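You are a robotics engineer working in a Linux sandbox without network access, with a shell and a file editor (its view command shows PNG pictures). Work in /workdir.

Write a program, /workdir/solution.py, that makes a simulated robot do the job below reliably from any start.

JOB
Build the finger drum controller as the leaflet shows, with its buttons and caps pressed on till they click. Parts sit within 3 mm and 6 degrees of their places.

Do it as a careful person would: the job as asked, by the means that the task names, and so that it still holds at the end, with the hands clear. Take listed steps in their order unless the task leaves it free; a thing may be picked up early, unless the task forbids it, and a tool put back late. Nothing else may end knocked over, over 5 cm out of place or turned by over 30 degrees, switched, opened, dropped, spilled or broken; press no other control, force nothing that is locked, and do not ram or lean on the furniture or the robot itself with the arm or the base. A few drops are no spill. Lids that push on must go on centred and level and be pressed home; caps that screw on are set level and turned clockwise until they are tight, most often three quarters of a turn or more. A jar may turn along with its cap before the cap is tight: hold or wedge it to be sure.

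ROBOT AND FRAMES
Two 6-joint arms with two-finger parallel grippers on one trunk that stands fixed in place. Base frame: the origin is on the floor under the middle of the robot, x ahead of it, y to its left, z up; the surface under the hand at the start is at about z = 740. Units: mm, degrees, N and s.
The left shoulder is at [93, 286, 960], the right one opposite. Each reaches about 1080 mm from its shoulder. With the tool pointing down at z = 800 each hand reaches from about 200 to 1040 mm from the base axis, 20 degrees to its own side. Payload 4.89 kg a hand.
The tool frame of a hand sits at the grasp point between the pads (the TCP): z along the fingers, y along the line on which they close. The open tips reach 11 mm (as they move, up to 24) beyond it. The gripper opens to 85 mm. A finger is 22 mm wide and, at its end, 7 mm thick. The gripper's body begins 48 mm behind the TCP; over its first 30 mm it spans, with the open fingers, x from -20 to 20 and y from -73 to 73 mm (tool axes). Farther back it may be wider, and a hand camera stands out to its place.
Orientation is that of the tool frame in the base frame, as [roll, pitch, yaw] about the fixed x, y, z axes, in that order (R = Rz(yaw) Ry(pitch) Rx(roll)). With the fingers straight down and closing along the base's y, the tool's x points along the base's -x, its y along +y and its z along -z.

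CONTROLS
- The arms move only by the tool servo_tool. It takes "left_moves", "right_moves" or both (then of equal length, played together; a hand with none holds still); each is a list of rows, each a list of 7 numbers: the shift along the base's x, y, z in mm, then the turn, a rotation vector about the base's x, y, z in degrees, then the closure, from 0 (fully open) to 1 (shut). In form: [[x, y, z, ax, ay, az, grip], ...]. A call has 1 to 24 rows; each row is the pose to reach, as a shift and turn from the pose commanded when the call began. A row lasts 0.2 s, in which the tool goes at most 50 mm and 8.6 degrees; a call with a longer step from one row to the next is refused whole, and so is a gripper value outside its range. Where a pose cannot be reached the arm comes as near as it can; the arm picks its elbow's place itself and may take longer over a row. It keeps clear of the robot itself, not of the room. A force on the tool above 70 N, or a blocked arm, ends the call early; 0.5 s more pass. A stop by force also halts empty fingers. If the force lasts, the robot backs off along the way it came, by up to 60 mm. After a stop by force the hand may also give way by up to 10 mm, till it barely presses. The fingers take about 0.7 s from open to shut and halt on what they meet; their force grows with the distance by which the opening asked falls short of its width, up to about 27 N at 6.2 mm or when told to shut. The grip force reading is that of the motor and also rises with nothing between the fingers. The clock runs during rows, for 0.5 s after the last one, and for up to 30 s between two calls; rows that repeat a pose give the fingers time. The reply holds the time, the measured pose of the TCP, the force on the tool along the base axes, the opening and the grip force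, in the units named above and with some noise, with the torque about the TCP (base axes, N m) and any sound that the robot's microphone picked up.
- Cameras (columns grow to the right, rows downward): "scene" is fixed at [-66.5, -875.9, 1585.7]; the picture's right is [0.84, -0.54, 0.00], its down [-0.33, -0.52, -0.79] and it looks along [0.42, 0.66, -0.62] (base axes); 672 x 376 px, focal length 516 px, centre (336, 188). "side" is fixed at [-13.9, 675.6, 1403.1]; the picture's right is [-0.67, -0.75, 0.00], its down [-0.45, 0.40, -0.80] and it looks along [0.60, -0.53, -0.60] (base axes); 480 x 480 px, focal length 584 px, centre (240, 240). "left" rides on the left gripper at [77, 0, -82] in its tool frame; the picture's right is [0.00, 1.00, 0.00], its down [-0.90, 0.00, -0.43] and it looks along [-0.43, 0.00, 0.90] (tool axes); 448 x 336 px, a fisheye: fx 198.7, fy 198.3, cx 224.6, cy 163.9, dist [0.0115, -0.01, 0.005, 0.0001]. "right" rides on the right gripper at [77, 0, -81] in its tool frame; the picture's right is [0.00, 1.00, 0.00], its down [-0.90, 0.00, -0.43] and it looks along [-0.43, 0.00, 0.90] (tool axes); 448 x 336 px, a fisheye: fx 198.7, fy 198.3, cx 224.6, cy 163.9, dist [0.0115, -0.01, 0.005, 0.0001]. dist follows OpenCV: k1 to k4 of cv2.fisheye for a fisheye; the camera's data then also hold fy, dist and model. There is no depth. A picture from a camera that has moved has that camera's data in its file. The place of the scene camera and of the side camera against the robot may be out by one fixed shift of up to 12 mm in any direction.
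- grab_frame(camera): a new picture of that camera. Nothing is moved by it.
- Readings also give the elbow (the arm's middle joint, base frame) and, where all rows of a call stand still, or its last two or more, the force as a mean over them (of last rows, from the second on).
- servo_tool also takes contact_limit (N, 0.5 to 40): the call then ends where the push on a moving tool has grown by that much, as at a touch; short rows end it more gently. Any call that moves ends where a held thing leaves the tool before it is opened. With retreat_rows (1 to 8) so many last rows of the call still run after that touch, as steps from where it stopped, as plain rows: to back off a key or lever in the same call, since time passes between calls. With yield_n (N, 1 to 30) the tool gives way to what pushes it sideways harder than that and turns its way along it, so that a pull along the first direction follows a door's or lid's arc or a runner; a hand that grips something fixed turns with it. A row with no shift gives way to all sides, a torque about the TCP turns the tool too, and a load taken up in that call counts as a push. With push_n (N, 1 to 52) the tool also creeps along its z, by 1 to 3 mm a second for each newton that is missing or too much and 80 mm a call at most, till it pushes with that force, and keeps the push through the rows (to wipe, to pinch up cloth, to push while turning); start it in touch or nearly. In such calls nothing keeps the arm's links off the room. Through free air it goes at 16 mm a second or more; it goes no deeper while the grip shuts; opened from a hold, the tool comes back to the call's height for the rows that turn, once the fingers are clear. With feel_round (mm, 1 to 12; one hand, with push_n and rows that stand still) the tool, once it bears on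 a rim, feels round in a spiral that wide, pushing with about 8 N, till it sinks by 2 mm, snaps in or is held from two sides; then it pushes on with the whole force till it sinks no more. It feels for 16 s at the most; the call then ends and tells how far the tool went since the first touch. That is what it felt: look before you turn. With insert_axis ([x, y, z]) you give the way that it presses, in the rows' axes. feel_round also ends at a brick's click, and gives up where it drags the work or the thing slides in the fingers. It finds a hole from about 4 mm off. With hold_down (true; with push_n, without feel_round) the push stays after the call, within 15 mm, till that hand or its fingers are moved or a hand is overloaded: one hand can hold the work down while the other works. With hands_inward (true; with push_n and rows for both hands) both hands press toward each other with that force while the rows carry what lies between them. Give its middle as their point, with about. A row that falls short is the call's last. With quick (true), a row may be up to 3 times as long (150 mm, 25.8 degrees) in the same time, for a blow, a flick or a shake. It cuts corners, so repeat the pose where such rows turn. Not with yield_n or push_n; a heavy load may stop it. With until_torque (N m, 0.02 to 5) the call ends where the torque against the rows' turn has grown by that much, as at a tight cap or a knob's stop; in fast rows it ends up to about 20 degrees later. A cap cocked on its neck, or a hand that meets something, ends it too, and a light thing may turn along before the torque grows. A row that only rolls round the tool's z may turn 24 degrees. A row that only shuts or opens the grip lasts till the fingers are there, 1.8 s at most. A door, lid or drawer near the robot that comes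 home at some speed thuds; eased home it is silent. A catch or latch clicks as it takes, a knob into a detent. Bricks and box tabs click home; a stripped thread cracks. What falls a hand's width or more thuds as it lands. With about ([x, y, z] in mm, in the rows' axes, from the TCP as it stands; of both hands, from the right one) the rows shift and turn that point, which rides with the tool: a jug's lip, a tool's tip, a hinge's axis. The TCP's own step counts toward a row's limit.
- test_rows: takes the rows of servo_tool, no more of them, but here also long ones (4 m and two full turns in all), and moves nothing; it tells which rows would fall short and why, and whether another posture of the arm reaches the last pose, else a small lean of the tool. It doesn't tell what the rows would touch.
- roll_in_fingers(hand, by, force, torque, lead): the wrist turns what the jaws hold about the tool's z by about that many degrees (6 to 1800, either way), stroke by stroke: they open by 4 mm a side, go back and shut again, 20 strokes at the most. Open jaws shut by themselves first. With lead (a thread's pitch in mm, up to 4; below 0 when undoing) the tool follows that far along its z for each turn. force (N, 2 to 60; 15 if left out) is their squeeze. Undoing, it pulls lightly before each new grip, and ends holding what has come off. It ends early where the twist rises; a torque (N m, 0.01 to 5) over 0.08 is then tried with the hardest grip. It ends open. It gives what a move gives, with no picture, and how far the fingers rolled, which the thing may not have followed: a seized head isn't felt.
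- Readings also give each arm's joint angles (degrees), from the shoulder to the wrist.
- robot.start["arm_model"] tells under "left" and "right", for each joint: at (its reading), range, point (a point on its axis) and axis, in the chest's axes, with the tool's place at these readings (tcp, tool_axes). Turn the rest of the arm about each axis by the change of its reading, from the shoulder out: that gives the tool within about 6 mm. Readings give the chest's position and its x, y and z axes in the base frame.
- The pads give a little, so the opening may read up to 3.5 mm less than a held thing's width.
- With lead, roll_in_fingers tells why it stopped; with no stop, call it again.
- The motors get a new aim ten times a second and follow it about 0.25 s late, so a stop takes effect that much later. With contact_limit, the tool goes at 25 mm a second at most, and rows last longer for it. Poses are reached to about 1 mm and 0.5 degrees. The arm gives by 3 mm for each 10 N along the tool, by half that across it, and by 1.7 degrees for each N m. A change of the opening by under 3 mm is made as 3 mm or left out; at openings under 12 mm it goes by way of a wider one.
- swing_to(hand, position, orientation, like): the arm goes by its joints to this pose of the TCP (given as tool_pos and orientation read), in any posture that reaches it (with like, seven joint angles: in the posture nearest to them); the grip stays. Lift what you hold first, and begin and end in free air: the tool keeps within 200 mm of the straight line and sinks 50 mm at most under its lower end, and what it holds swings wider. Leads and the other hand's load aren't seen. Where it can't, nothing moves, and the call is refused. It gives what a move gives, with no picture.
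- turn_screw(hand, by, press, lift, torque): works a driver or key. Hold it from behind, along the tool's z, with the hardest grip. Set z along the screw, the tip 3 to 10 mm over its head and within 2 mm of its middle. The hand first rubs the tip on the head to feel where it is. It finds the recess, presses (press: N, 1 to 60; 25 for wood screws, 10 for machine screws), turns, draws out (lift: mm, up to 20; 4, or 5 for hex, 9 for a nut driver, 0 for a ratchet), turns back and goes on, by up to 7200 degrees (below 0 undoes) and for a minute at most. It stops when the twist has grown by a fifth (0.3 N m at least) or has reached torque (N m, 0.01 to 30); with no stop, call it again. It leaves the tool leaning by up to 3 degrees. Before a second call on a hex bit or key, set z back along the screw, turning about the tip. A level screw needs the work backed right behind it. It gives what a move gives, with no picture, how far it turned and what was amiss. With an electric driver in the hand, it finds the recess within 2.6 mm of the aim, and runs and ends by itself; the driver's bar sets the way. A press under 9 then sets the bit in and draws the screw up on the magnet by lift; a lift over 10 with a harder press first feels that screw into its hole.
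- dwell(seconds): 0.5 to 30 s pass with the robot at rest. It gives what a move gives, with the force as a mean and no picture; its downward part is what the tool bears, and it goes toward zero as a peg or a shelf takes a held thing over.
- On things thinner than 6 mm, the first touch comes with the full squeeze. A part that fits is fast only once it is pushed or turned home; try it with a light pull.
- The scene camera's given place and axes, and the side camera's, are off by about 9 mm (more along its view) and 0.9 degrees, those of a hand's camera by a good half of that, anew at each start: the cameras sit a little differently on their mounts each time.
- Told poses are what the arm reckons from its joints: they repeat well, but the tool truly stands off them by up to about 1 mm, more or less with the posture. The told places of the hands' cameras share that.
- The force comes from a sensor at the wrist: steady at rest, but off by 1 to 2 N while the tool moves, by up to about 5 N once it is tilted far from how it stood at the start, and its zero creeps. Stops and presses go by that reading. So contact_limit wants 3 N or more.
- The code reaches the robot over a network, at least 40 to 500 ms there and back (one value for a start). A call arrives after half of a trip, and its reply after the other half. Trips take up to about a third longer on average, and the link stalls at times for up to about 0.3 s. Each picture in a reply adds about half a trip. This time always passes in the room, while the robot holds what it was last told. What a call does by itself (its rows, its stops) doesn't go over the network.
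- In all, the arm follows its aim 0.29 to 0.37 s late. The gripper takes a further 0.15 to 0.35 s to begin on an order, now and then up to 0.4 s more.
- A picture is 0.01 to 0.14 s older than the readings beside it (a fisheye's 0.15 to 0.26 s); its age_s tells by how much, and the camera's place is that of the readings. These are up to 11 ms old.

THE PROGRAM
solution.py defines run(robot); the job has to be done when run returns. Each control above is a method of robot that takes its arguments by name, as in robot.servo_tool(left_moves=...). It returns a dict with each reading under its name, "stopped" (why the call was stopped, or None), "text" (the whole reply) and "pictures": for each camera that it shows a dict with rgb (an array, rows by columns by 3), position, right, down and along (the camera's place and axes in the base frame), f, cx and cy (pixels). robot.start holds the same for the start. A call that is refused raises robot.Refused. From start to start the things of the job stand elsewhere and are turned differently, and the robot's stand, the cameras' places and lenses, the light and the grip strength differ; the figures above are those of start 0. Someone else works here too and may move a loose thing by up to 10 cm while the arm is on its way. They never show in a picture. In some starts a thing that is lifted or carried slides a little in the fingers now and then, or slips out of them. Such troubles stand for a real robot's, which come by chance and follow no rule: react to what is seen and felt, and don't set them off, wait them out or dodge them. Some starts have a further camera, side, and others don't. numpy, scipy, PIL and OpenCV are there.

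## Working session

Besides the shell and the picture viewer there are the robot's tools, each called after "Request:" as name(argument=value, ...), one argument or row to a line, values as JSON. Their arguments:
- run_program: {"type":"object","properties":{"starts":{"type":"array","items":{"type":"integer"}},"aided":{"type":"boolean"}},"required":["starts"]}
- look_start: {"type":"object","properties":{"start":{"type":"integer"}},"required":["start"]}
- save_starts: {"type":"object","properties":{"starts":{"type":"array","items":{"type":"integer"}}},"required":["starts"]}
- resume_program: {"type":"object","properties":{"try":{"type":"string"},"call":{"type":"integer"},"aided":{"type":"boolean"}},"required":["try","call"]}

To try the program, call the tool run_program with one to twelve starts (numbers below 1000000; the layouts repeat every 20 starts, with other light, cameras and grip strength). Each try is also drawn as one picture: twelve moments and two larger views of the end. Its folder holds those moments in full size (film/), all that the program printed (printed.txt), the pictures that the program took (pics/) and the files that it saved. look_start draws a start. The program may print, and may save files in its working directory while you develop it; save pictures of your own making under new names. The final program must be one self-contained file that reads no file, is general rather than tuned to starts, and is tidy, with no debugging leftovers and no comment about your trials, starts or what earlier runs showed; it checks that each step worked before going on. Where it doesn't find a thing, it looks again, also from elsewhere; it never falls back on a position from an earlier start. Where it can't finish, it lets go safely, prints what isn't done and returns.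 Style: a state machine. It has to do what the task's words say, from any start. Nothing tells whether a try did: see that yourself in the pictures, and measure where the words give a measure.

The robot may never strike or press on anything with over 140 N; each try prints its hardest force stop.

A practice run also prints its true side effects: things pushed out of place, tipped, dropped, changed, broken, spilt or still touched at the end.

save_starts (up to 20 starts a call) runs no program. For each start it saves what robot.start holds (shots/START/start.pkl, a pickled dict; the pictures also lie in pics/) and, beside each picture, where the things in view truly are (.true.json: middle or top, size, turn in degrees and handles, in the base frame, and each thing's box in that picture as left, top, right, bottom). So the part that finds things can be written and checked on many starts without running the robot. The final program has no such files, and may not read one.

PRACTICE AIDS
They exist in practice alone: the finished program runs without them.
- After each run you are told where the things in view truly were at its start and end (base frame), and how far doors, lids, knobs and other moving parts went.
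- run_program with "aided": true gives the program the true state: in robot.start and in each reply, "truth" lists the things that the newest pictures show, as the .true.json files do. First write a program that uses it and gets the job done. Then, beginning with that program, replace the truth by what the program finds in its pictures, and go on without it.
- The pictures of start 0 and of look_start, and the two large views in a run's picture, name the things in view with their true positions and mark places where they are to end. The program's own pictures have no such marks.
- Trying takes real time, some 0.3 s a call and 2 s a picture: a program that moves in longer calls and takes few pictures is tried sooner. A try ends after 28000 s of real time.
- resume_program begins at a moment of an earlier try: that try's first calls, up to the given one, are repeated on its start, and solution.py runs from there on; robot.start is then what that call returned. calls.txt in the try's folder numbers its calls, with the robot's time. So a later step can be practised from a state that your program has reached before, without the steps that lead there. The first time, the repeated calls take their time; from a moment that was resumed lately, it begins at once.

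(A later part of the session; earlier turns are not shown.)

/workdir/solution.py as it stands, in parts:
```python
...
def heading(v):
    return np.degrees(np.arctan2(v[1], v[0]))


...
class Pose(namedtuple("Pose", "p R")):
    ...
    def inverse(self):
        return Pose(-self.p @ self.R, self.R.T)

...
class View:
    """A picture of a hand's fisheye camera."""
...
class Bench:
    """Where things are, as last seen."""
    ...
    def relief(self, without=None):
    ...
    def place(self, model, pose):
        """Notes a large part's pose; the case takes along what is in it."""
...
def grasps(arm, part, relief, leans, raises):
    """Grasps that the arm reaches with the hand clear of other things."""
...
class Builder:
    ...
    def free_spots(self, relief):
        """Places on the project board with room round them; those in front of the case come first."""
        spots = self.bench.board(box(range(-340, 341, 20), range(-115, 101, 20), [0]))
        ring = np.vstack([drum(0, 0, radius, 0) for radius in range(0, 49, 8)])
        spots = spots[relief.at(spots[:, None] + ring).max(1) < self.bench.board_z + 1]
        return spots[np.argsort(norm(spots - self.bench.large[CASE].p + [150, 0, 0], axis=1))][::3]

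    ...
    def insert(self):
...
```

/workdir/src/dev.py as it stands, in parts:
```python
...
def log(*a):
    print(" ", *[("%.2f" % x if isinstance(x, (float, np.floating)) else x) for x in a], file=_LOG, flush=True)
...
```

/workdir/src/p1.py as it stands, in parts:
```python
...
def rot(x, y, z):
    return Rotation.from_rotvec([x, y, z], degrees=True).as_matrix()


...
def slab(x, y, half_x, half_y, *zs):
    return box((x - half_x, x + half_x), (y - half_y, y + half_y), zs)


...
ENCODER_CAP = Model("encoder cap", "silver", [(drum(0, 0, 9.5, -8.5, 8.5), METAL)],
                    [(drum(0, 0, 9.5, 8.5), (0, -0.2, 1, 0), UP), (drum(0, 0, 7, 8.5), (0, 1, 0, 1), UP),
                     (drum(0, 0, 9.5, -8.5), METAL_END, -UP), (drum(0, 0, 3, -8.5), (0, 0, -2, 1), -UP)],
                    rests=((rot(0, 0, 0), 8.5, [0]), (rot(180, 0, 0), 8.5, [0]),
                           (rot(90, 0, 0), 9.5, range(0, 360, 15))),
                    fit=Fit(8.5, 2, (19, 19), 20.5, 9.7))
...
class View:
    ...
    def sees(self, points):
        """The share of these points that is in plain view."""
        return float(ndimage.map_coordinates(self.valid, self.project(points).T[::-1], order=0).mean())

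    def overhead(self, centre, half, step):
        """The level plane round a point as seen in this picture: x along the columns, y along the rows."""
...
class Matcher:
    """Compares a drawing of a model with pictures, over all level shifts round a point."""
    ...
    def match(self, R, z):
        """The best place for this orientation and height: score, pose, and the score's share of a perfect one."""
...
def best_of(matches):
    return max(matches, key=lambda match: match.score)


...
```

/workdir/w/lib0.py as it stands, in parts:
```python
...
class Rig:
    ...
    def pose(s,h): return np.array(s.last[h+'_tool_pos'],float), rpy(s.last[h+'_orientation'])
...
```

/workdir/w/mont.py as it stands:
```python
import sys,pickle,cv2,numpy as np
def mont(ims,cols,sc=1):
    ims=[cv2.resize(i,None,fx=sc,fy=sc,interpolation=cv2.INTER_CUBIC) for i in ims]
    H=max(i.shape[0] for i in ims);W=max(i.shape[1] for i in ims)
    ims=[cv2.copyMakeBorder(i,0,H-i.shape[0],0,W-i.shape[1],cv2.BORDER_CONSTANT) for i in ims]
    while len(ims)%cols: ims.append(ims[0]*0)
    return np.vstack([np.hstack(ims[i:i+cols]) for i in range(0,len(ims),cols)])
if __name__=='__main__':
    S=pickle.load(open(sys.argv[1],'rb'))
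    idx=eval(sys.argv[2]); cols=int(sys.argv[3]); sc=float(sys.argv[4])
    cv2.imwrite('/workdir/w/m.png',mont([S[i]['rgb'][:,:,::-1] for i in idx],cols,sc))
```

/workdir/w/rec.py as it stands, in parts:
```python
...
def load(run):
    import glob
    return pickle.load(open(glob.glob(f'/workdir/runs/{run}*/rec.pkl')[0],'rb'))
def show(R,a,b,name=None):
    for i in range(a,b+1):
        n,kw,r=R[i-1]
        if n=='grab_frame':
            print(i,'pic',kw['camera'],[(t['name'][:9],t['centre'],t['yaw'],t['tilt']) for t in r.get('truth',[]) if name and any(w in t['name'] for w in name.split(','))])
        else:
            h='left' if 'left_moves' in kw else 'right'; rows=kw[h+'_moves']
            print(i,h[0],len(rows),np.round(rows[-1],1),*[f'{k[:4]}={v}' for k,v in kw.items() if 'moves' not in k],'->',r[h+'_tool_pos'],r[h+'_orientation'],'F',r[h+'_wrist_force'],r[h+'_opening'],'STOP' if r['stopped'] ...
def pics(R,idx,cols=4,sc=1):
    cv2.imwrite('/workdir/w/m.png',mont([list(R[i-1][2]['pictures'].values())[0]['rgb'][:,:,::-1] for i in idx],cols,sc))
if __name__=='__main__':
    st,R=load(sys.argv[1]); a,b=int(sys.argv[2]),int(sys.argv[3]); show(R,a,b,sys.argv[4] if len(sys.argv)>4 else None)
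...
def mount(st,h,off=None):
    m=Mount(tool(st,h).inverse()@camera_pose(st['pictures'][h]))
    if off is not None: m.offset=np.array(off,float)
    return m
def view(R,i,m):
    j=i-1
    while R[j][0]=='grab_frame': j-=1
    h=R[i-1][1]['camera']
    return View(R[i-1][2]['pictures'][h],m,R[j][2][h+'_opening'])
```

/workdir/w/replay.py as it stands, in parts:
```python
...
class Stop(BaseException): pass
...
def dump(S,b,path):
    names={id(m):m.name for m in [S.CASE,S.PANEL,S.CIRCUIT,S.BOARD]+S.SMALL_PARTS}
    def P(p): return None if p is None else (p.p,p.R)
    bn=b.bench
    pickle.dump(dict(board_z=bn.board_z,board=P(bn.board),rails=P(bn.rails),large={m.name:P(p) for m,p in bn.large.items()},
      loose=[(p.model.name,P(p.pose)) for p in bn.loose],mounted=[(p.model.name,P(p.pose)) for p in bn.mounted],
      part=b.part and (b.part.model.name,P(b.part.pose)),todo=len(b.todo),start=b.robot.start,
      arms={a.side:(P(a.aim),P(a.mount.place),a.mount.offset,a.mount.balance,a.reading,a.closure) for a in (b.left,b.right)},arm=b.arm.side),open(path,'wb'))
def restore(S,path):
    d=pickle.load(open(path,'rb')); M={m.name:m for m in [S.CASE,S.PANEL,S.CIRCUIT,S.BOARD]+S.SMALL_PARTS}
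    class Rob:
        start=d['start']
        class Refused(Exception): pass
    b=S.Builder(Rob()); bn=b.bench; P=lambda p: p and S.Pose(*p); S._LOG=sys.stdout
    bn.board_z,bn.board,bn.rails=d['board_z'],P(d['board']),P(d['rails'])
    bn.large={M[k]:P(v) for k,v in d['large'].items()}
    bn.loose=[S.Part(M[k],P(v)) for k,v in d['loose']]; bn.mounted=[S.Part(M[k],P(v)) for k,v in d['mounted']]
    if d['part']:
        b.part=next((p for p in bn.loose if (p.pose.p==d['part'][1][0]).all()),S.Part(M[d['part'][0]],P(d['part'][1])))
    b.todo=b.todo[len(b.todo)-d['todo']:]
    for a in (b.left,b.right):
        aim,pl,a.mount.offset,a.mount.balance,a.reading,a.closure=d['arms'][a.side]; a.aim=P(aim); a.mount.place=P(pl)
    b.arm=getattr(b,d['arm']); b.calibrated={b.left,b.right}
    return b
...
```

```bash
cd /workdir; sleep 100; ls w/st; cat > w/t41.py <<'E'
import sys; sys.path.insert(0,'/workdir'); sys.path.insert(0,'/workdir/w')
import solution as S
from solution import *
from replay import restore
b=restore(S,'/workdir/w/st/018_start41_284.pkl')
part=b.part; relief=b.bench.relief(part); print(part.pose)
b.spots=b.free_spots(relief); print(len(b.spots))
for arm in (b.left,b.right):
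    for g in grasps(arm,part,relief,(28,),(0,2.5,5,-2)):
        hold=g.pose.inverse()@part.pose
        print(arm.side,g.pose.p,heading(-g.pose.R[:,0]),g.cost,hold.p,np.degrees(np.arctan2(-hold.R[0, 2], -hold.R[2, 2])))
E
python3 w/t41.py
```

```text
018_start41_284.pkl
Pose(p=array([540.84, -21.28, 762.3 ]), R=array([[ 1.,  0.,  0.],
       [ 0., -1., -0.],
       [ 0.,  0., -1.]]))
43
left [551.88 -21.28 777.55] -0.0 17.71802704597706 [ 2.58  0.   18.65] 152.0
left [550.24 -21.28 776.46] -0.0 7.220913955971006 [ 1.64  0.   16.92] 152.0
left [551.5  -18.42 777.55] 15.000000000000018 18.663408501424485 [ 2.58 -0.   18.65] 152.0
left [549.92 -18.84 776.46] 15.000000000000018 8.167212470124683 [ 1.64 -0.   16.92] 152.0
left [550.4  -15.76 777.55] 30.000000000000025 31.653925178262497 [ 2.58  0.   18.65] 152.0
left [548.98 -16.58 776.46] 30.000000000000025 21.158627624268348 [ 1.64  0.   16.92] 152.0
left [547.49 -14.63 776.46] 45.00000000000001 22.204051383042028 [ 1.64  0.   16.92] 152.0
left [546.36 -11.72 777.55] 59.99999999999997 21.795877503017042 [ 2.58  0.   18.65] 152.0
left [545.54 -13.14 776.46] 59.99999999999997 11.301810977766166 [ 1.64 -0.   16.92] 152.0
left [543.7  -10.61 777.55] 75.00000000000003 22.927014949706788 [ 2.58 -0.   18.65] 152.0
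left [543.28 -12.2  776.46] 75.00000000000003 12.432726311205819 [ 1.64 -0.   16.92] 152.0
left [540.84 -10.24 777.55] 89.99999999999999 24.054150917948782 [ 2.58  0.   18.65] 152.0
left [540.84 -11.88 776.46] 89.99999999999999 13.558783036928205 [ 1.64  0.   16.92] 152.0
left [537.99 -10.61 777.55] 105.00000000000001 25.132063281557212 [ 2.58  0.   18.65] 152.0
left [538.41 -12.2  776.46] 105.00000000000001 14.634986724708742 [ 1.64  0.   16.92] 152.0
left [535.33 -11.72 777.55] 119.99999999999997 26.129947998232044 [ 2.58  0.   18.65] 152.0
left [536.15 -13.14 776.46] 119.99999999999997 15.631116686898297 [ 1.64  0.   16.92] 152.0
left [533.04 -13.47 777.55] 135.0 43.53588233668022 [ 2.58  0.   18.65] 152.0
left [534.2  -14.63 776.46] 135.0 33.13654036180253 [ 1.64  0.   16.92] 152.0
left [530.18 -18.42 777.55] 165.00000000000003 41.6665339643407 [ 2.58  0.   18.65] 152.0
left [531.77 -18.84 776.46] 165.00000000000003 31.275248365031004 [ 1.64  0.   16.92] 152.0
left [529.81 -21.28 777.55] -180.0 27.284588160795426 [ 2.58  0.   18.65] 152.0
left [531.45 -21.28 776.46] -180.0 16.78764736456943 [ 1.64  0.   16.92] 152.0
left [530.18 -24.13 777.55] -165.0 26.282257708362216 [ 2.58  0.   18.65] 152.0
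left [531.77 -23.71 776.46] -165.0 15.786690669918196 [ 1.64  0.   16.92] 152.0
left [531.29 -26.79 777.55] -150.0 25.203083206294362 [ 2.58  0.   18.65] 152.0
left [532.71 -25.97 776.46] -150.0 14.708681912560353 [ 1.64  0.   16.92] 152.0
left [533.04 -29.08 777.55] -135.0 24.078045667121536 [ 2.58  0.   18.65] 152.0
left [534.2  -27.92 776.46] -135.0 13.58413223565521 [ 1.64  0.   16.92] 152.0
left [535.33 -30.83 777.55] -120.00000000000004 22.95148367449703 [ 2.58  0.   18.65] 152.0
left [536.15 -29.41 776.46] -120.00000000000004 12.457235987973974 [ 1.64  0.   16.92] 152.0
left [537.99 -31.94 777.55] -105.00000000000001 21.860317399853475 [ 2.58  0.   18.65] 152.0
left [538.41 -30.35 776.46] -105.00000000000001 11.365126941911003 [ 1.64  0.   16.92] 152.0
left [540.84 -32.31 777.55] -90.00000000000001 20.82256175026517 [ 2.58  0.   18.65] 152.0
left [540.84 -30.67 776.46] -90.00000000000001 10.326146951291022 [ 1.64  0.   16.92] 152.0
left [543.7  -31.94 777.55] -75.00000000000003 31.838737694235853 [ 2.58  0.   18.65] 152.0
left [543.28 -30.35 776.46] -75.00000000000003 21.341055037816012 [ 1.64  0.   16.92] 152.0
left [546.36 -30.83 777.55] -59.999999999999986 30.89892640017297 [ 2.58  0.   18.65] 152.0
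left [545.54 -29.41 776.46] -59.999999999999986 20.40004371485303 [ 1.64  0.   16.92] 152.0
left [548.65 -29.08 777.55] -45.00000000000003 17.988816014464028 [ 2.58  0.   18.65] 152.0
left [547.49 -27.92 776.46] -45.00000000000003 7.4888294817418934 [ 1.64  0.   16.92] 152.0
left [550.4  -26.79 777.55] -30.00000000000003 17.092927078923598 [ 2.58  0.   18.65] 152.0
left [548.98 -25.97 776.46] -30.00000000000003 6.591922679214137 [ 1.64  0.   16.92] 152.0
left [551.5  -24.13 777.55] -15.000000000000002 16.804242876810193 [ 2.58 -0.   18.65] 152.0
left [549.92 -23.71 776.46] -15.000000000000002 6.306204230089665 [ 1.64 -0.   16.92] 152.0
right [551.88 -21.28 777.55] -0.0 17.638569309257456 [ 2.58  0.   18.65] 152.0
right [550.24 -21.28 776.46] -0.0 7.141398764606139 [ 1.64  0.   16.92] 152.0
right [551.5  -18.42 777.55] 15.000000000000018 16.72978351704464 [ 2.58 -0.   18.65] 152.0
right [549.92 -18.84 776.46] 15.000000000000018 6.2316481628760005 [ 1.64 -0.   16.92] 152.0
right [550.4  -15.76 777.55] 30.000000000000025 29.166119097115143 [ 2.58  0.   18.65] 152.0
right [548.98 -16.58 776.46] 30.000000000000025 18.665263859750862 [ 1.64  0.   16.92] 152.0
right [547.49 -14.63 776.46] 45.00000000000001 19.564399761798306 [ 1.64  0.   16.92] 152.0
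right [546.36 -11.72 777.55] 59.99999999999997 18.97959445773034 [ 2.58  0.   18.65] 152.0
right [545.54 -13.14 776.46] 59.99999999999997 8.480996768833688 [ 1.64 -0.   16.92] 152.0
right [543.7  -10.61 777.55] 75.00000000000003 19.927508335052092 [ 2.58 -0.   18.65] 152.0
right [543.28 -12.2  776.46] 75.00000000000003 9.430183342816537 [ 1.64 -0.   16.92] 152.0
right [540.84 -10.24 777.55] 89.99999999999999 20.921533410101762 [ 2.58  0.   18.65] 152.0
right [540.84 -11.88 776.46] 89.99999999999999 10.425535394156164 [ 1.64  0.   16.92] 152.0
right [537.99 -10.61 777.55] 105.00000000000001 21.970099782237515 [ 2.58  0.   18.65] 152.0
right [538.41 -12.2  776.46] 105.00000000000001 11.475345399713174 [ 1.64  0.   16.92] 152.0
right [535.33 -11.72 777.55] 119.99999999999997 23.069987182802862 [ 2.58  0.   18.65] 152.0
right [536.15 -13.14 776.46] 119.99999999999997 12.57612178961113 [ 1.64  0.   16.92] 152.0
right [533.04 -13.47 777.55] 135.0 24.19959621446374 [ 2.58  0.   18.65] 152.0
right [534.2  -14.63 776.46] 135.0 13.705925204871495 [ 1.64  0.   16.92] 152.0
right [531.29 -15.76 777.55] 149.99999999999997 25.319288925056433 [ 2.58  0.   18.65] 152.0
right [532.71 -16.58 776.46] 149.99999999999997 14.824946362204594 [ 1.64  0.   16.92] 152.0
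right [530.18 -18.42 777.55] 165.00000000000003 26.38515194403683 [ 2.58  0.   18.65] 152.0
right [531.77 -18.84 776.46] 165.00000000000003 15.889501256673304 [ 1.64  0.   16.92] 152.0
right [529.81 -21.28 777.55] -180.0 27.370312191055454 [ 2.58  0.   18.65] 152.0
right [531.45 -21.28 776.46] -180.0 16.873243813134824 [ 1.64  0.   16.92] 152.0
right [533.04 -29.08 777.55] -135.0 35.33195535067712 [ 2.58  0.   18.65] 152.0
right [534.2  -27.92 776.46] -135.0 24.966029936500515 [ 1.64  0.   16.92] 152.0
right [535.33 -30.83 777.55] -120.00000000000004 26.041713113778776 [ 2.58  0.   18.65] 152.0
right [536.15 -29.41 776.46] -120.00000000000004 15.543292400733383 [ 1.64  0.   16.92] 152.0
right [537.99 -31.94 777.55] -105.00000000000001 25.021342655951308 [ 2.58  0.   18.65] 152.0
right [538.41 -30.35 776.46] -105.00000000000001 14.524832144937045 [ 1.64  0.   16.92] 152.0
right [540.84 -32.31 777.55] -90.00000000000001 23.92564682784149 [ 2.58  0.   18.65] 152.0
right [540.84 -30.67 776.46] -90.00000000000001 13.430826595142971 [ 1.64  0.   16.92] 152.0
right [543.7  -31.94 777.55] -75.00000000000003 34.792434565275954 [ 2.58  0.   18.65] 152.0
right [543.28 -30.35 776.46] -75.00000000000003 24.298525576038806 [ 1.64  0.   16.92] 152.0
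right [546.36 -30.83 777.55] -59.999999999999986 33.66724017321178 [ 2.58  0.   18.65] 152.0
right [545.54 -29.41 776.46] -59.999999999999986 23.173363276056097 [ 1.64  0.   16.92] 152.0
right [548.65 -29.08 777.55] -45.00000000000003 20.583010518078183 [ 2.58  0.   18.65] 152.0
right [547.49 -27.92 776.46] -45.00000000000003 10.088562805736753 [ 1.64  0.   16.92] 152.0
right [550.4  -26.79 777.55] -30.00000000000003 19.553001358731677 [ 2.58  0.   18.65] 152.0
right [548.98 -25.97 776.46] -30.00000000000003 9.057706168164387 [ 1.64  0.   16.92] 152.0
right [551.5  -24.13 777.55] -15.000000000000002 18.575028482578826 [ 2.58 -0.   18.65] 152.0
right [549.92 -23.71 776.46] -15.000000000000002 8.078803785017493 [ 1.64 -0.   16.92] 152.0
```

View /workdir/runs/018_start20/film.png

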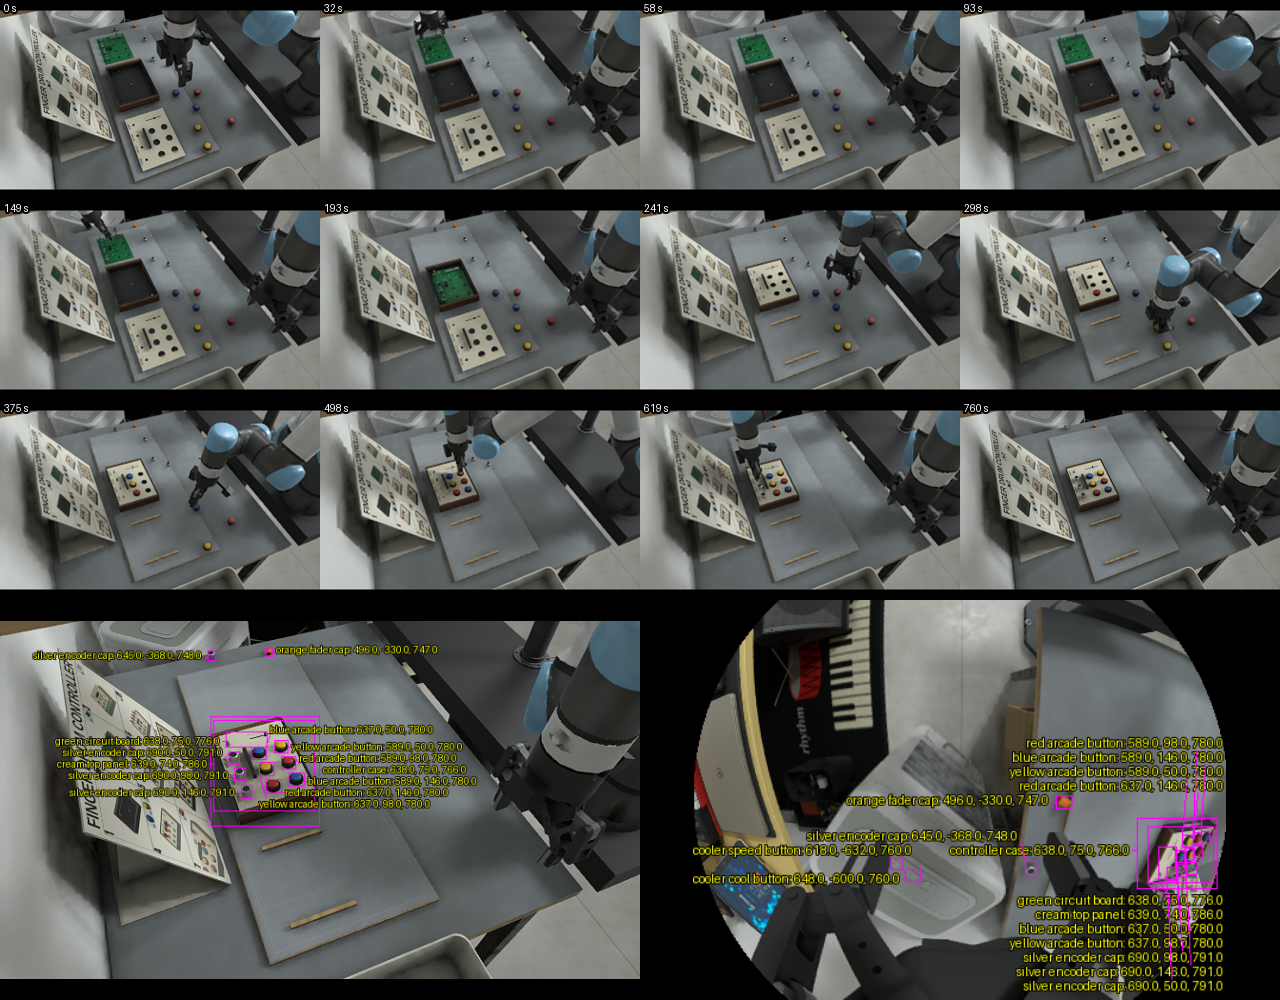

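```bash
cd /workdir; cat > w/press.py <<'E'
import sys,re,glob
for d in sorted(glob.glob(f'runs/{sys.argv[1]}*')):
    out=[];cur=None
    for l in open(d+'/log.txt'):
        w=l.split()
        if w[0]=='inspect': nm=w[1][0]+w[2][0]
        if w[:2]==['==','INSERT']: cur=[nm]; out.append(cur)
        if cur is None: continue
        if w[0]=='lowered': cur.append('L%.1f'%float(w[1]))
        if w[0]=='felt': cur.append('F%.1f'%float(w[1]))
        if 'heard' in l and ('snap' in l or 'click' in l): cur.append('*')
        if w[:2]==['==','PRESS']: cur.append('|')
        if w[0]=='pressed': cur.append('P%.1f'%float(w[2]))
        if w[0]=='!!!!': cur.append('!')
    print(d[5:], ' ; '.join(''.join(c) for c in out))
E
python3 w/press.py 018
```

```text
018_start20 rbL2.0|*P0.6 ; ybL2.5|*P0.5 ; bbL13.3*F1.2|P0.7 ; bbL12.5*F1.2|P0.3 ; rbL3.8|*P0.3 ; ybL1.9|*P0.4 ; ecL11.0*F-0.1|P0.0 ; ecL10.6*F-0.4|P0.0 ; ecL1.1|*P0.8!!!
018_start22 rbL2.0|*P0.9 ; ybL1.9|*P1.0 ; bbL1.8|*P0.8 ; bbL2.2|*P1.2 ; rbL2.0|*P0.7 ; ybL2.2|*P0.8 ; ecL1.6*|P1.8P1.8P1.8! ; ec!!
018_start26 rbL2.8|*P0.7 ; ybL1.9|*P0.7 ; bbL1.6|*P0.2 ; bbL2.1|*P0.2 ; rbL2.2|*P0.8! ; ybL1.9|*P0.7 ; ecL1.2*|P1.2 ; ecL1.8*|P2.1P1.8P1.8! ; ec!!
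018_start27 rbL3.3|*P0.7 ; ybL1.8|*P0.7 ; bbL2.3|*P0.6 ; bbL1.7|*P0.5 ; rbL1.8|*P0.6! ; ybL1.7|*P0.4 ; ecL0.6|*P0.1 ; ecL1.6|*P0.8 ; ecL1.9|*P1.2 ; ecL2.2*|P2.6P2.8P2.5!!!
018_start28 rbL2.4|*P1.0 ; ybL2.0|*P0.7 ; bbL1.7|*P0.4 ; bb!
018_start29 rbL2.8|*P0.8 ; ybL1.7|*P0.6 ; bbL2.2|*P0.5 ; bbL12.6F2.1|*P0.6 ; rbL1.7|*P0.5 ; ybL2.2|*P0.4 ; ecL1.0|*P0.3 ; ec! ; ecL1.7*|P2.0P2.2P2.0! ; ecL13.7F-3.8|P-1.4P-1.5P-1.7!
018_start30 
018_start32 rbL2.5|*P0.6 ; ybL2.1|*P0.6 ; bbL2.2|*P0.5 ; bbL13.1F3.0|*P0.9 ; rbL12.5F2.0|*P0.8 ; ybL1.7|*P0.8 ; ecL1.5|*P0.1 ; ecL1.6*|P1.6P1.4 ; ecL9.6*F-0.0|P0.3 ; ecL10.8*F-0.2|P-0.1 ; fcL0.4|*P-0.9
018_start33 rbL13.2F2.3|*P0.7 ; ybL2.7|*P0.7 ; bbL1.9|*P0.5 ; bbL1.8|*P0.8 ; rbL12.3F2.1|*P0.6 ; ybL2.5|*P0.5!! ; ecL1.2|*P0.6 ; ecL2.1|*P1.2 ; ecL1.8|*P0.9 ; ecL1.4*|P1.7P1.6P1.6!! ; ecL5.8F0.2|P2.4P2.1P2.2!
018_start34 rbL1.6|*P0.6 ; ybL1.9|*P1.1 ; bbL13.0*F1.5|P1.1 ; bbL2.2|*P0.6 ; rbL2.0|*P0.6
018_start38 rbL2.0|*P0.6 ; ybL2.1|*P1.0 ; bbL13.1F1.8|*P0.2 ; bbL2.6|*P0.2 ; rbL2.8|*P0.9 ; ybL1.7|*P0.5 ; ecL0.2|*P0.5 ; ecL0.6*|P1.2 ; ec!!!
018_start41 rbL13.1F2.1|*P0.7 ; ybL1.9|*P0.7 ; bbL2.2|*P0.9 ; bbL2.4|*P1.6P1.4 ; rbL1.7|*P0.3
```

```bash
cd /workdir; cat runs/018_start32/printed.txt | head -60 | cut -c1-220; grep -n "heard" runs/018_start*/log.txt | sed 's/.*heard/heard/' | cut -c1-60 | sort | uniq -c
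```

```text
The controller is built.
      1 heard: pop stopped in row 4 (left hand): the force on the to
      8 heard: snap
     69 heard: snap TOUCH
      5 heard: snap stopped in row 8 (left hand): it sank and bears 
      2 heard: snap stopped in row 8 (right hand): it sank and bears
```

```bash
cd /workdir; grep -A12 'inspect encoder' runs/018_start27/log.txt | grep -v '==' | cut -c1-150 | head -44; python3 w/rec.py 018_start27 0 0 >/dev/null 2>&1; grep -n "" runs/018_start27/log.txt | grep -E "PRESS|INSERT" | tail -5
```

```text
  inspect encoder cap [649.61 -50.38 756.5 ] 0.00 -1.50 0.58 0.58 0.00 False
  take 19 33 1.22 [0.07 0.08 0.  ] 0.62
  hold [-0.44 -0.08 19.77] 18.40
  align panel [ 0.28 -0.01 -0.06] 0.08 0.37 part [-0.59  0.49 -0.17] 0.30
     #276 [861.2, -54.5, 809.8] [-0.7, 0.6, 1.9] 18.40 TOUCH
  lowered 0.57 -1.00 10.80
     #281 [862.7, -59.1, 825.0] [-1.3, 0.9, 1.9] 0.00 heard: snap TOUCH
  pressed 12 0.12 1
  inspect encoder cap [ 644.41 -252.88  756.5 ] 0.00 0.00 0.59 0.63 0.00 False
  take 19 33 0.47 [-0.36 -0.53  0.  ] 0.57
  hold [ 0.43  0.13 20.4 ] 18.80
  align panel [-0.59  0.01 -0.73] 0.12 0.75 part [-0.31  0.38 -0.  ] 0.29
     #299 [813.9, -58.0, 811.2] [-0.3, -0.1, 2.4] 18.80 TOUCH
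  lowered 1.56 -1.00 10.80
     #304 [814.4, -57.9, 822.9] [-0.2, 0.7, 2.3] 0.00 heard: snap TOUCH
  pressed 12 0.84 1
  inspect encoder cap [ 591.3  -224.96  756.5 ] 0.00 -1.50 0.60 0.63 0.00 False
  take 19 33 0.33 [-0.63 -0.03  0.  ] 0.59
  hold [-0.42  0.42 20.7 ] 18.80
  align panel [ 0.32 -0.01 -0.52] -0.09 0.78 part [-0.39  0.1  -0.  ] 0.29
     #321 [766.8, -58.0, 811.3] [-0.1, 0.1, 1.8] 18.80 TOUCH
  lowered 1.89 -1.00 10.80
     #326 [766.4, -56.3, 822.7] [-0.2, 0.4, 1.6] 0.00 heard: snap TOUCH
  pressed 12 1.19 1
  inspect encoder cap [495.27 -79.76 747.5 ] 0.00 6.00 0.57 0.62 0.00 False
  take 19 33 0.27 [-0.34  0.16  0.  ] 0.60
  hold [ 0.35  0.92 20.3 ] 18.80
  align panel [ 0.18 -0.01 -0.16] -0.03 0.65 part [-0.84 -0.38 -0.  ] 0.26
     #343 [718.2, -56.6, 811.1] [0.1, -0.1, 1.8] 18.80 TOUCH
  lowered 2.25 -1.00 10.80
     #344 [718.2, -56.5, 811.2] [0.2, 0.4, 0.7] 26.80 heard: snap
     #348 [718.2, -55.3, 824.0] [0.1, 0.7, 1.5] 0.00 TOUCH
  pressed 12 2.65 1
     #350 [718.3, -55.3, 824.1] [0.1, 0.8, 1.4] 0.00 TOUCH
--
  inspect encoder cap [718.22 -54.19 791.55] 4.00 2.40 0.32 0.47 4.00 True
  turn over left -3.82 [627.11   5.27 776.76] -15.00
  take 19 33 0.19 [-0.15  0.01  0.  ] 0.50
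  hold [-0.24  0.61 20.35] 18.40
     #385 [629.7, 1.5, 823.0] [-2.4, -0.1, 4.0] 18.00 heard: pop stopped in row 4 (left hand): the force on the tool passed its limit at 81 N (the rea
  !!!! Fault("the left arm's move ended early: stopped in row 4 (left hand): the force on the tool passed its limit at 81 N (the readings are from aft
     #389 [628.1, 4.0, 823.6] [-2.7, 0.7, 4.6] 18.00 stopped in row 3 (left hand): the force on the tool passed its limit at 70 N (the readings are fr
  !!!! Fault("the left arm's move ended early: stopped in row 3 (left hand): the force on the tool passed its limit at 70 N (the readings are from aft
     #392 [628.1, 3.8, 823.6] [-2.6, 1.1, 6.4] 18.00 stopped in row 4 (left hand): the force on the tool passed its limit at 71 N (the readings are fr
181:  == PRESS #301 cpu 117
190:  == INSERT #316 cpu 119
194:  == PRESS #323 cpu 119
203:  == INSERT #338 cpu 121
208:  == PRESS #345 cpu 122
```

```bash
cd /workdir; python3 - <<'E'
import sys; sys.path.insert(0,'w')
from rec import *
st,R=load('018_start38')
idx=[]
for i in range(296,len(R)+1):
    n,kw,r=R[i-1]
    if n=='grab_frame':
        idx.append(i); print(i,kw['camera'],[(t['centre'],t['tilt']) for t in r.get('truth',[]) if 'encoder' in t['name'] and abs(t['centre'][2]-791)>1.5])
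    elif i<304: show(R,i,i)
pics(R,idx[-12:],4)
E
grep -n -E "==|!!!!" runs/018_start38/log.txt | tail -16 | cut -c1-100
```

```text
296 r 3 [-0.1  0.  -6.5 -0.2 -0.1  0.3  0.6] -> [520.1, -179.2, 786.5] [-179.6, -0.1, -165.0] F [1.2, -1.0, 0.0] 32.8 
297 r 9 [  0.    0.  -18.    0.    0.    0.    0.6] cont=5 -> [520.3, -179.2, 768.3] [-179.6, -0.1, -165.0] F [1.0, -0.1, -0.4] 32.8 
298 r 1 [0. 0. 0. 0. 0. 0. 1.] -> [520.3, -179.2, 768.3] [-179.6, -0.1, -165.0] F [1.1, -0.3, -0.4] 18.4 
299 r 4 [ 0.  0. 45. -0.  0.  0.  1.] -> [520.3, -179.1, 813.0] [-179.6, -0.1, -165.0] F [1.4, 0.2, -0.8] 18.4 
300 r 21 [332.7 176.4  18.6  -0.3   0.  -14.1   1. ] -> [731.8, -29.7, 829.0] [-179.3, -0.6, -177.0] F [1.3, -0.2, -1.0] 0.0 STOP
301 r 1 [0. 0. 0. 0. 0. 0. 1.] -> [731.9, -29.5, 828.9] [-179.4, -0.5, -177.0] F [0.8, -0.9, -0.7] 0.0 
302 r 3 [ 0.  0. 31.  0.  0.  0.  1.] -> [732.2, -29.5, 860.0] [-179.4, -0.5, -177.0] F [1.7, 0.1, -1.1] 0.0 
303 r 10 [ -94.  -316.4   44.6    0.3   14.4   -3.1    0. ] -> [638.0, -345.5, 904.3] [-180.0, -15.2, 179.9] F [2.1, 0.2, 0.7] 85.1 
304 right [([679.0, -386.0, 749.0], 90), ([686.0, -38.0, 758.0], 90)]
306 right [([679.0, -386.0, 749.0], 90), ([686.0, -38.0, 758.0], 90)]
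308 right [([679.0, -386.0, 749.0], 90), ([686.0, -38.0, 758.0], 90)]
311 left [([679.0, -386.0, 749.0], 90), ([686.0, -38.0, 758.0], 90)]
313 left [([679.0, -386.0, 749.0], 90), ([686.0, -38.0, 758.0], 90)]
315 left [([679.0, -386.0, 749.0], 90), ([686.0, -38.0, 758.0], 90)]
317 left [([679.0, -386.0, 749.0], 90), ([686.0, -38.0, 758.0], 90)]
319 left [([679.0, -386.0, 749.0], 90), ([686.0, -38.0, 758.0], 90)]
323 left [([679.0, -386.0, 749.0], 90), ([686.0, -38.0, 758.0], 90)]
325 left [([679.0, -386.0, 749.0], 90), ([686.0, -38.0, 758.0], 90)]
327 left [([679.0, -386.0, 749.0], 90), ([686.0, -38.0, 758.0], 90)]
329 left [([679.0, -386.0, 749.0], 90), ([686.0, -38.0, 758.0], 90)]
331 left [([679.0, -386.0, 749.0], 90), ([686.0, -38.0, 758.0], 90)]
333 left [([679.0, -386.0, 749.0], 90), ([686.0, -38.0, 758.0], 90)]
336 right [([679.0, -386.0, 749.0], 90), ([686.0, -38.0, 758.0], 90)]
338 right [([679.0, -386.0, 749.0], 90), ([686.0, -38.0, 758.0], 90)]
340 right [([679.0, -386.0, 749.0], 90), ([686.0, -38.0, 758.0], 90)]
342 right [([679.0, -386.0, 749.0], 90), ([686.0, -38.0, 758.0], 90)]
344 right [([679.0, -386.0, 749.0], 90), ([686.0, -38.0, 758.0], 90)]
346 right [([679.0, -386.0, 749.0], 90), ([686.0, -38.0, 758.0], 90)]
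348 right [([679.0, -386.0, 749.0], 90), ([686.0, -38.0, 758.0], 90)]
350 right [([679.0, -386.0, 749.0], 90), ([686.0, -38.0, 758.0], 90)]
353 left [([679.0, -386.0, 749.0], 90), ([686.0, -38.0, 758.0], 90)]
355 left [([679.0, -386.0, 749.0], 90), ([686.0, -38.0, 758.0], 90)]
173:  == INSERT #299 cpu 101
175:  !!!! Fault("the right arm's move ended early: stopped in row 15 (right hand): the held thing l
176:  == RECOVER #300 cpu 101
177:  == NEXT_STEP #302 cpu 101
178:  == SURVEY #302 cpu 101
183:  == NEXT_STEP #315 cpu 117
184:  == INSPECT #315 cpu 117
185:  !!!! Fault('the encoder cap is no longer where it was')
186:  == RECOVER #319 cpu 118
187:  == NEXT_STEP #321 cpu 118
188:  == SURVEY #321 cpu 118
193:  == NEXT_STEP #350 cpu 150
194:  == INSPECT #350 cpu 150
195:  !!!! Fault('the encoder cap is no longer where it was')
196:  == GIVE_UP #355 cpu 152
197:  == FINISH #355 cpu 152
```

View /workdir/w/m.png

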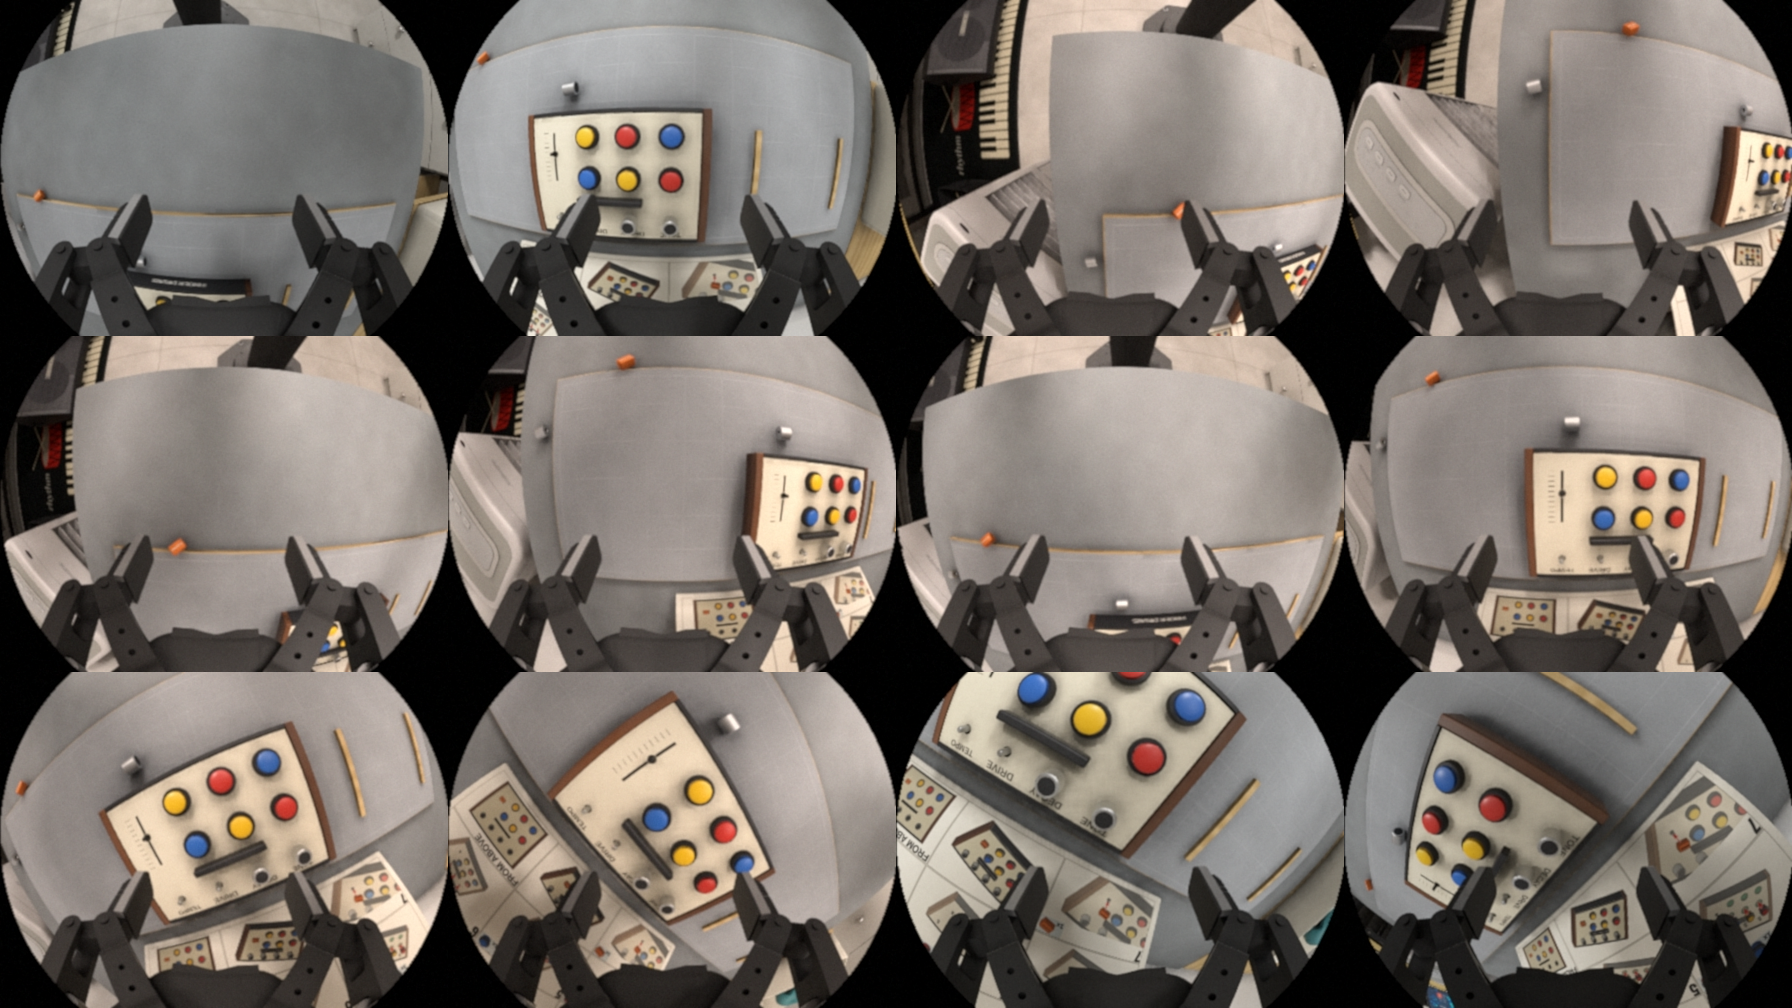

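```bash
cd /workdir; cat > w/lying.py <<'E'
import sys,re,glob; sys.path.insert(0,'w')
from rec import *
def mounts(run,st):
    L=[l for l in open(glob.glob(f'runs/{run}*/log.txt')[0]) if l.startswith('  calibrate')]
    off=[np.array(re.search(r'\[(.*?)\]',l).group(1).split(),float) for l in L]
    return {'right':mount(st,'right',off[1]),'left':mount(st,'left',off[3])}
def allviews(run):
    st,R=load(run); M=mounts(run,st)
    return [(i,view(R,i,M[R[i-1][1]['camera']]),R[i-1][2].get('truth',[])) for i in range(1,len(R)+1) if R[i-1][0]=='grab_frame']
if __name__=='__main__':
  tiles=[]
  for run in ['018_start38','018_start29']:
    V=allviews(run)
    for i,v,T in V:
        for t in T:
            if 'encoder' in t['name'] and t['tilt']>60:
                p=np.array(t['centre'],float); d=norm(v.camera.p-p)
                if v.sees(p+slab(0,0,10,10,0))==1 and d<330 and norm((v.camera.p-p)[:2])<1.1*(v.camera.p-p)[2]:
                    im=v.overhead(p,28,0.4)[0].clip(0,255).astype(np.uint8)[:,:,::-1].copy()
                    m=Matcher(ENCODER_CAP,[v],p,5,1.0); b=best_of(m.match(rot(0,0,y)@rot(90,0,0),p[2]) for y in range(0,360,15))
                    cv2.putText(im,'%d d%d q%.2f y%d'%(i,d,b.quality,b.pose.yaw),(1,10),0,0.35,(0,0,255)); tiles.append(im)
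                    if len(tiles)%8==1: print(t)
  cv2.imwrite('w/m.png',mont(tiles[:40],10,1))
E
python3 w/lying.py
```

```text
{'name': 'silver encoder cap', 'centre': [679.0, -386.0, 749.0], 'size': [19.0, 19.0, 17.0], 'yaw': 14.0, 'tilt': 90, 'foot_top_z': [738.0, 761.0]}
{'name': 'silver encoder cap', 'centre': [686.0, -38.0, 758.0], 'size': [19.0, 19.0, 17.0], 'yaw': 2.0, 'tilt': 90, 'foot_top_z': [747.0, 770.0]}
{'name': 'silver encoder cap', 'centre': [686.0, -38.0, 758.0], 'size': [19.0, 19.0, 17.0], 'yaw': 2.0, 'tilt': 90, 'foot_top_z': [747.0, 770.0]}
{'name': 'silver encoder cap', 'centre': [550.0, -239.0, 749.0], 'size': [19.0, 19.0, 17.0], 'yaw': -1.0, 'tilt': 90, 'foot_top_z': [738.0, 761.0]}
{'name': 'silver encoder cap', 'centre': [550.0, -239.0, 749.0], 'size': [19.0, 19.0, 17.0], 'yaw': -1.0, 'tilt': 90, 'foot_top_z': [738.0, 761.0]}
{'name': 'silver encoder cap', 'centre': [549.0, 117.0, 758.0], 'size': [19.0, 19.0, 17.0], 'yaw': -53.0, 'tilt': 90, 'foot_top_z': [747.0, 770.0]}
```

View /workdir/w/m.png

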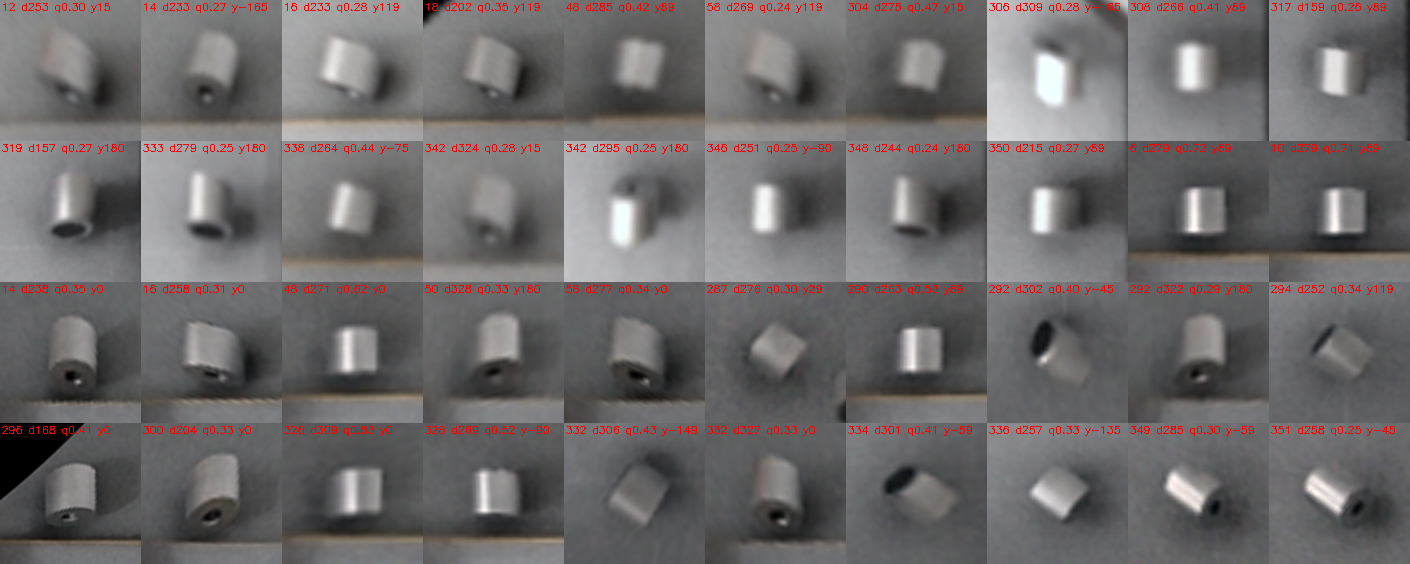

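```bash
cd /workdir; cat > w/dumpscans.py <<'E'
import sys,pickle,glob,importlib.util,os
sys.path.insert(0,'/workdir/w')
from replay import dump,Stop
def go(run):
    d=glob.glob(f'/workdir/runs/{run}*')[0]
    spec=importlib.util.spec_from_file_location('sol',d+'/solution.py'); S=importlib.util.module_from_spec(spec); sys.modules['sol']=S; spec.loader.exec_module(S)
    S._LOG=open(os.devnull,'w')
    st,R=pickle.load(open(d+'/rec.pkl','rb'))
    class Rob:
        start=st; i=0
        class Refused(Exception): pass
        def __getattr__(s,name):
            def f(**kw):
                if s.i>=len(R): raise Stop()
                s.i+=1; assert R[s.i-1][0]==name,(s.i,name)
                return R[s.i-1][2]
            return f
    rob=Rob(); b=S.Builder(rob)
    vi=S.View.__init__
    def init(v,picture,mount,opening):
        vi(v,picture,mount,opening); v.args=(picture,(mount.place.p,mount.place.R),mount.offset.copy(),mount.balance,opening); v.i=rob.i
    S.View.__init__=init
    sc=S.Bench.scan
    def scan(bn,views,centre,radius,on_panel=False):
        p=f'/workdir/w/scans/{run}_{rob.i:03d}'
        dump(S,b,p+'.st'); dd=pickle.load(open(p+'.st','rb')); dd['start']={k:v for k,v in st.items() if k!='truth'}
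        pickle.dump(dd,open(p+'.st','wb'))
        T={}
        for v in views:
            for k,t in enumerate(R[v.i-1][2].get('truth',[])): T[(t['name'],tuple(t['centre']))]=t
        pickle.dump(([v.args for v in views],centre,radius,on_panel,list(T.values())),open(p+'.v','wb'))
        sc(bn,views,centre,radius,on_panel)
    S.Bench.scan=scan
    try: b.run()
    except Stop: pass
os.makedirs('/workdir/w/scans',exist_ok=True)
for r in sys.argv[1:]: go(r); print(r,flush=True)
E
export OMP_NUM_THREADS=1 OPENBLAS_NUM_THREADS=1; df -h /workdir | tail -1
nohup python3 w/dumpscans.py 018_start{38,29,20,33,26,27} > w/d1.log 2>&1 &
nohup python3 w/dumpscans.py 018_start{41,28,34,32,22,30} > w/d2.log 2>&1 &
grep -E '==|!!!!|measure|in hand|seek|#' runs/018_start30/log.txt | sed -n '/SEAT_SHEET #9/,$p' | cut -c1-170 | head -40
```

```text
/dev/vda        252G  2.9G   79G   4% /
  == SEAT_SHEET #94 cpu 66
  in hand [ 1.16 -0.09 -0.07] [ 0.   -0.1  -0.34] 1.00
     #96 [662.1, 110.3, 835.4] [0.1, 0.5, 0.1] 0.00 stopped in row 8 (left hand): the held thing left the tool; the commanded pose is now the measured one
  !!!! Fault("the left arm's move ended early: stopped in row 8 (left hand): the held thing left the tool; the commanded pose is now the measured one")
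  == RECOVER #96 cpu 66
  == NEXT_STEP #98 cpu 66
  == SURVEY #98 cpu 66
  == NEXT_STEP #111 cpu 97
  == TAKE_SHEET #111 cpu 97
  measure case [671.97  16.66 785.27] -0.96 0.00 0.18
  seek case [893.87 294.08 782.97] -141.00 0.00
  seek case [909.77 492.55 810.97] 143.40 0.07
  seek case [929.82 269.81 768.97] 60.00 0.00
  seek case [928.   674.69 804.97] 172.20 0.09
  seek case [802.   -90.88 787.97] -82.80 0.00
  !!!! Fault('the case is not in sight')
  == RECOVER #126 cpu 125
  == NEXT_STEP #128 cpu 125
  == TAKE_SHEET #128 cpu 125
  measure case [671.78  16.84 785.41] -0.95 0.00 0.17
  seek case [894.3  292.67 782.97] 39.00 0.00
  seek case [907.32 492.29 810.97] 144.00 0.09
  seek case [922.2  265.43 777.97] 60.00 0.00
  seek case [928.   660.71 802.97] -9.60 0.08
  seek case [800.23 376.82 787.97] 90.00 0.00
  !!!! Fault('the case is not in sight')
  == GIVE_UP #142 cpu 155
  == FINISH #142 cpu 155
```

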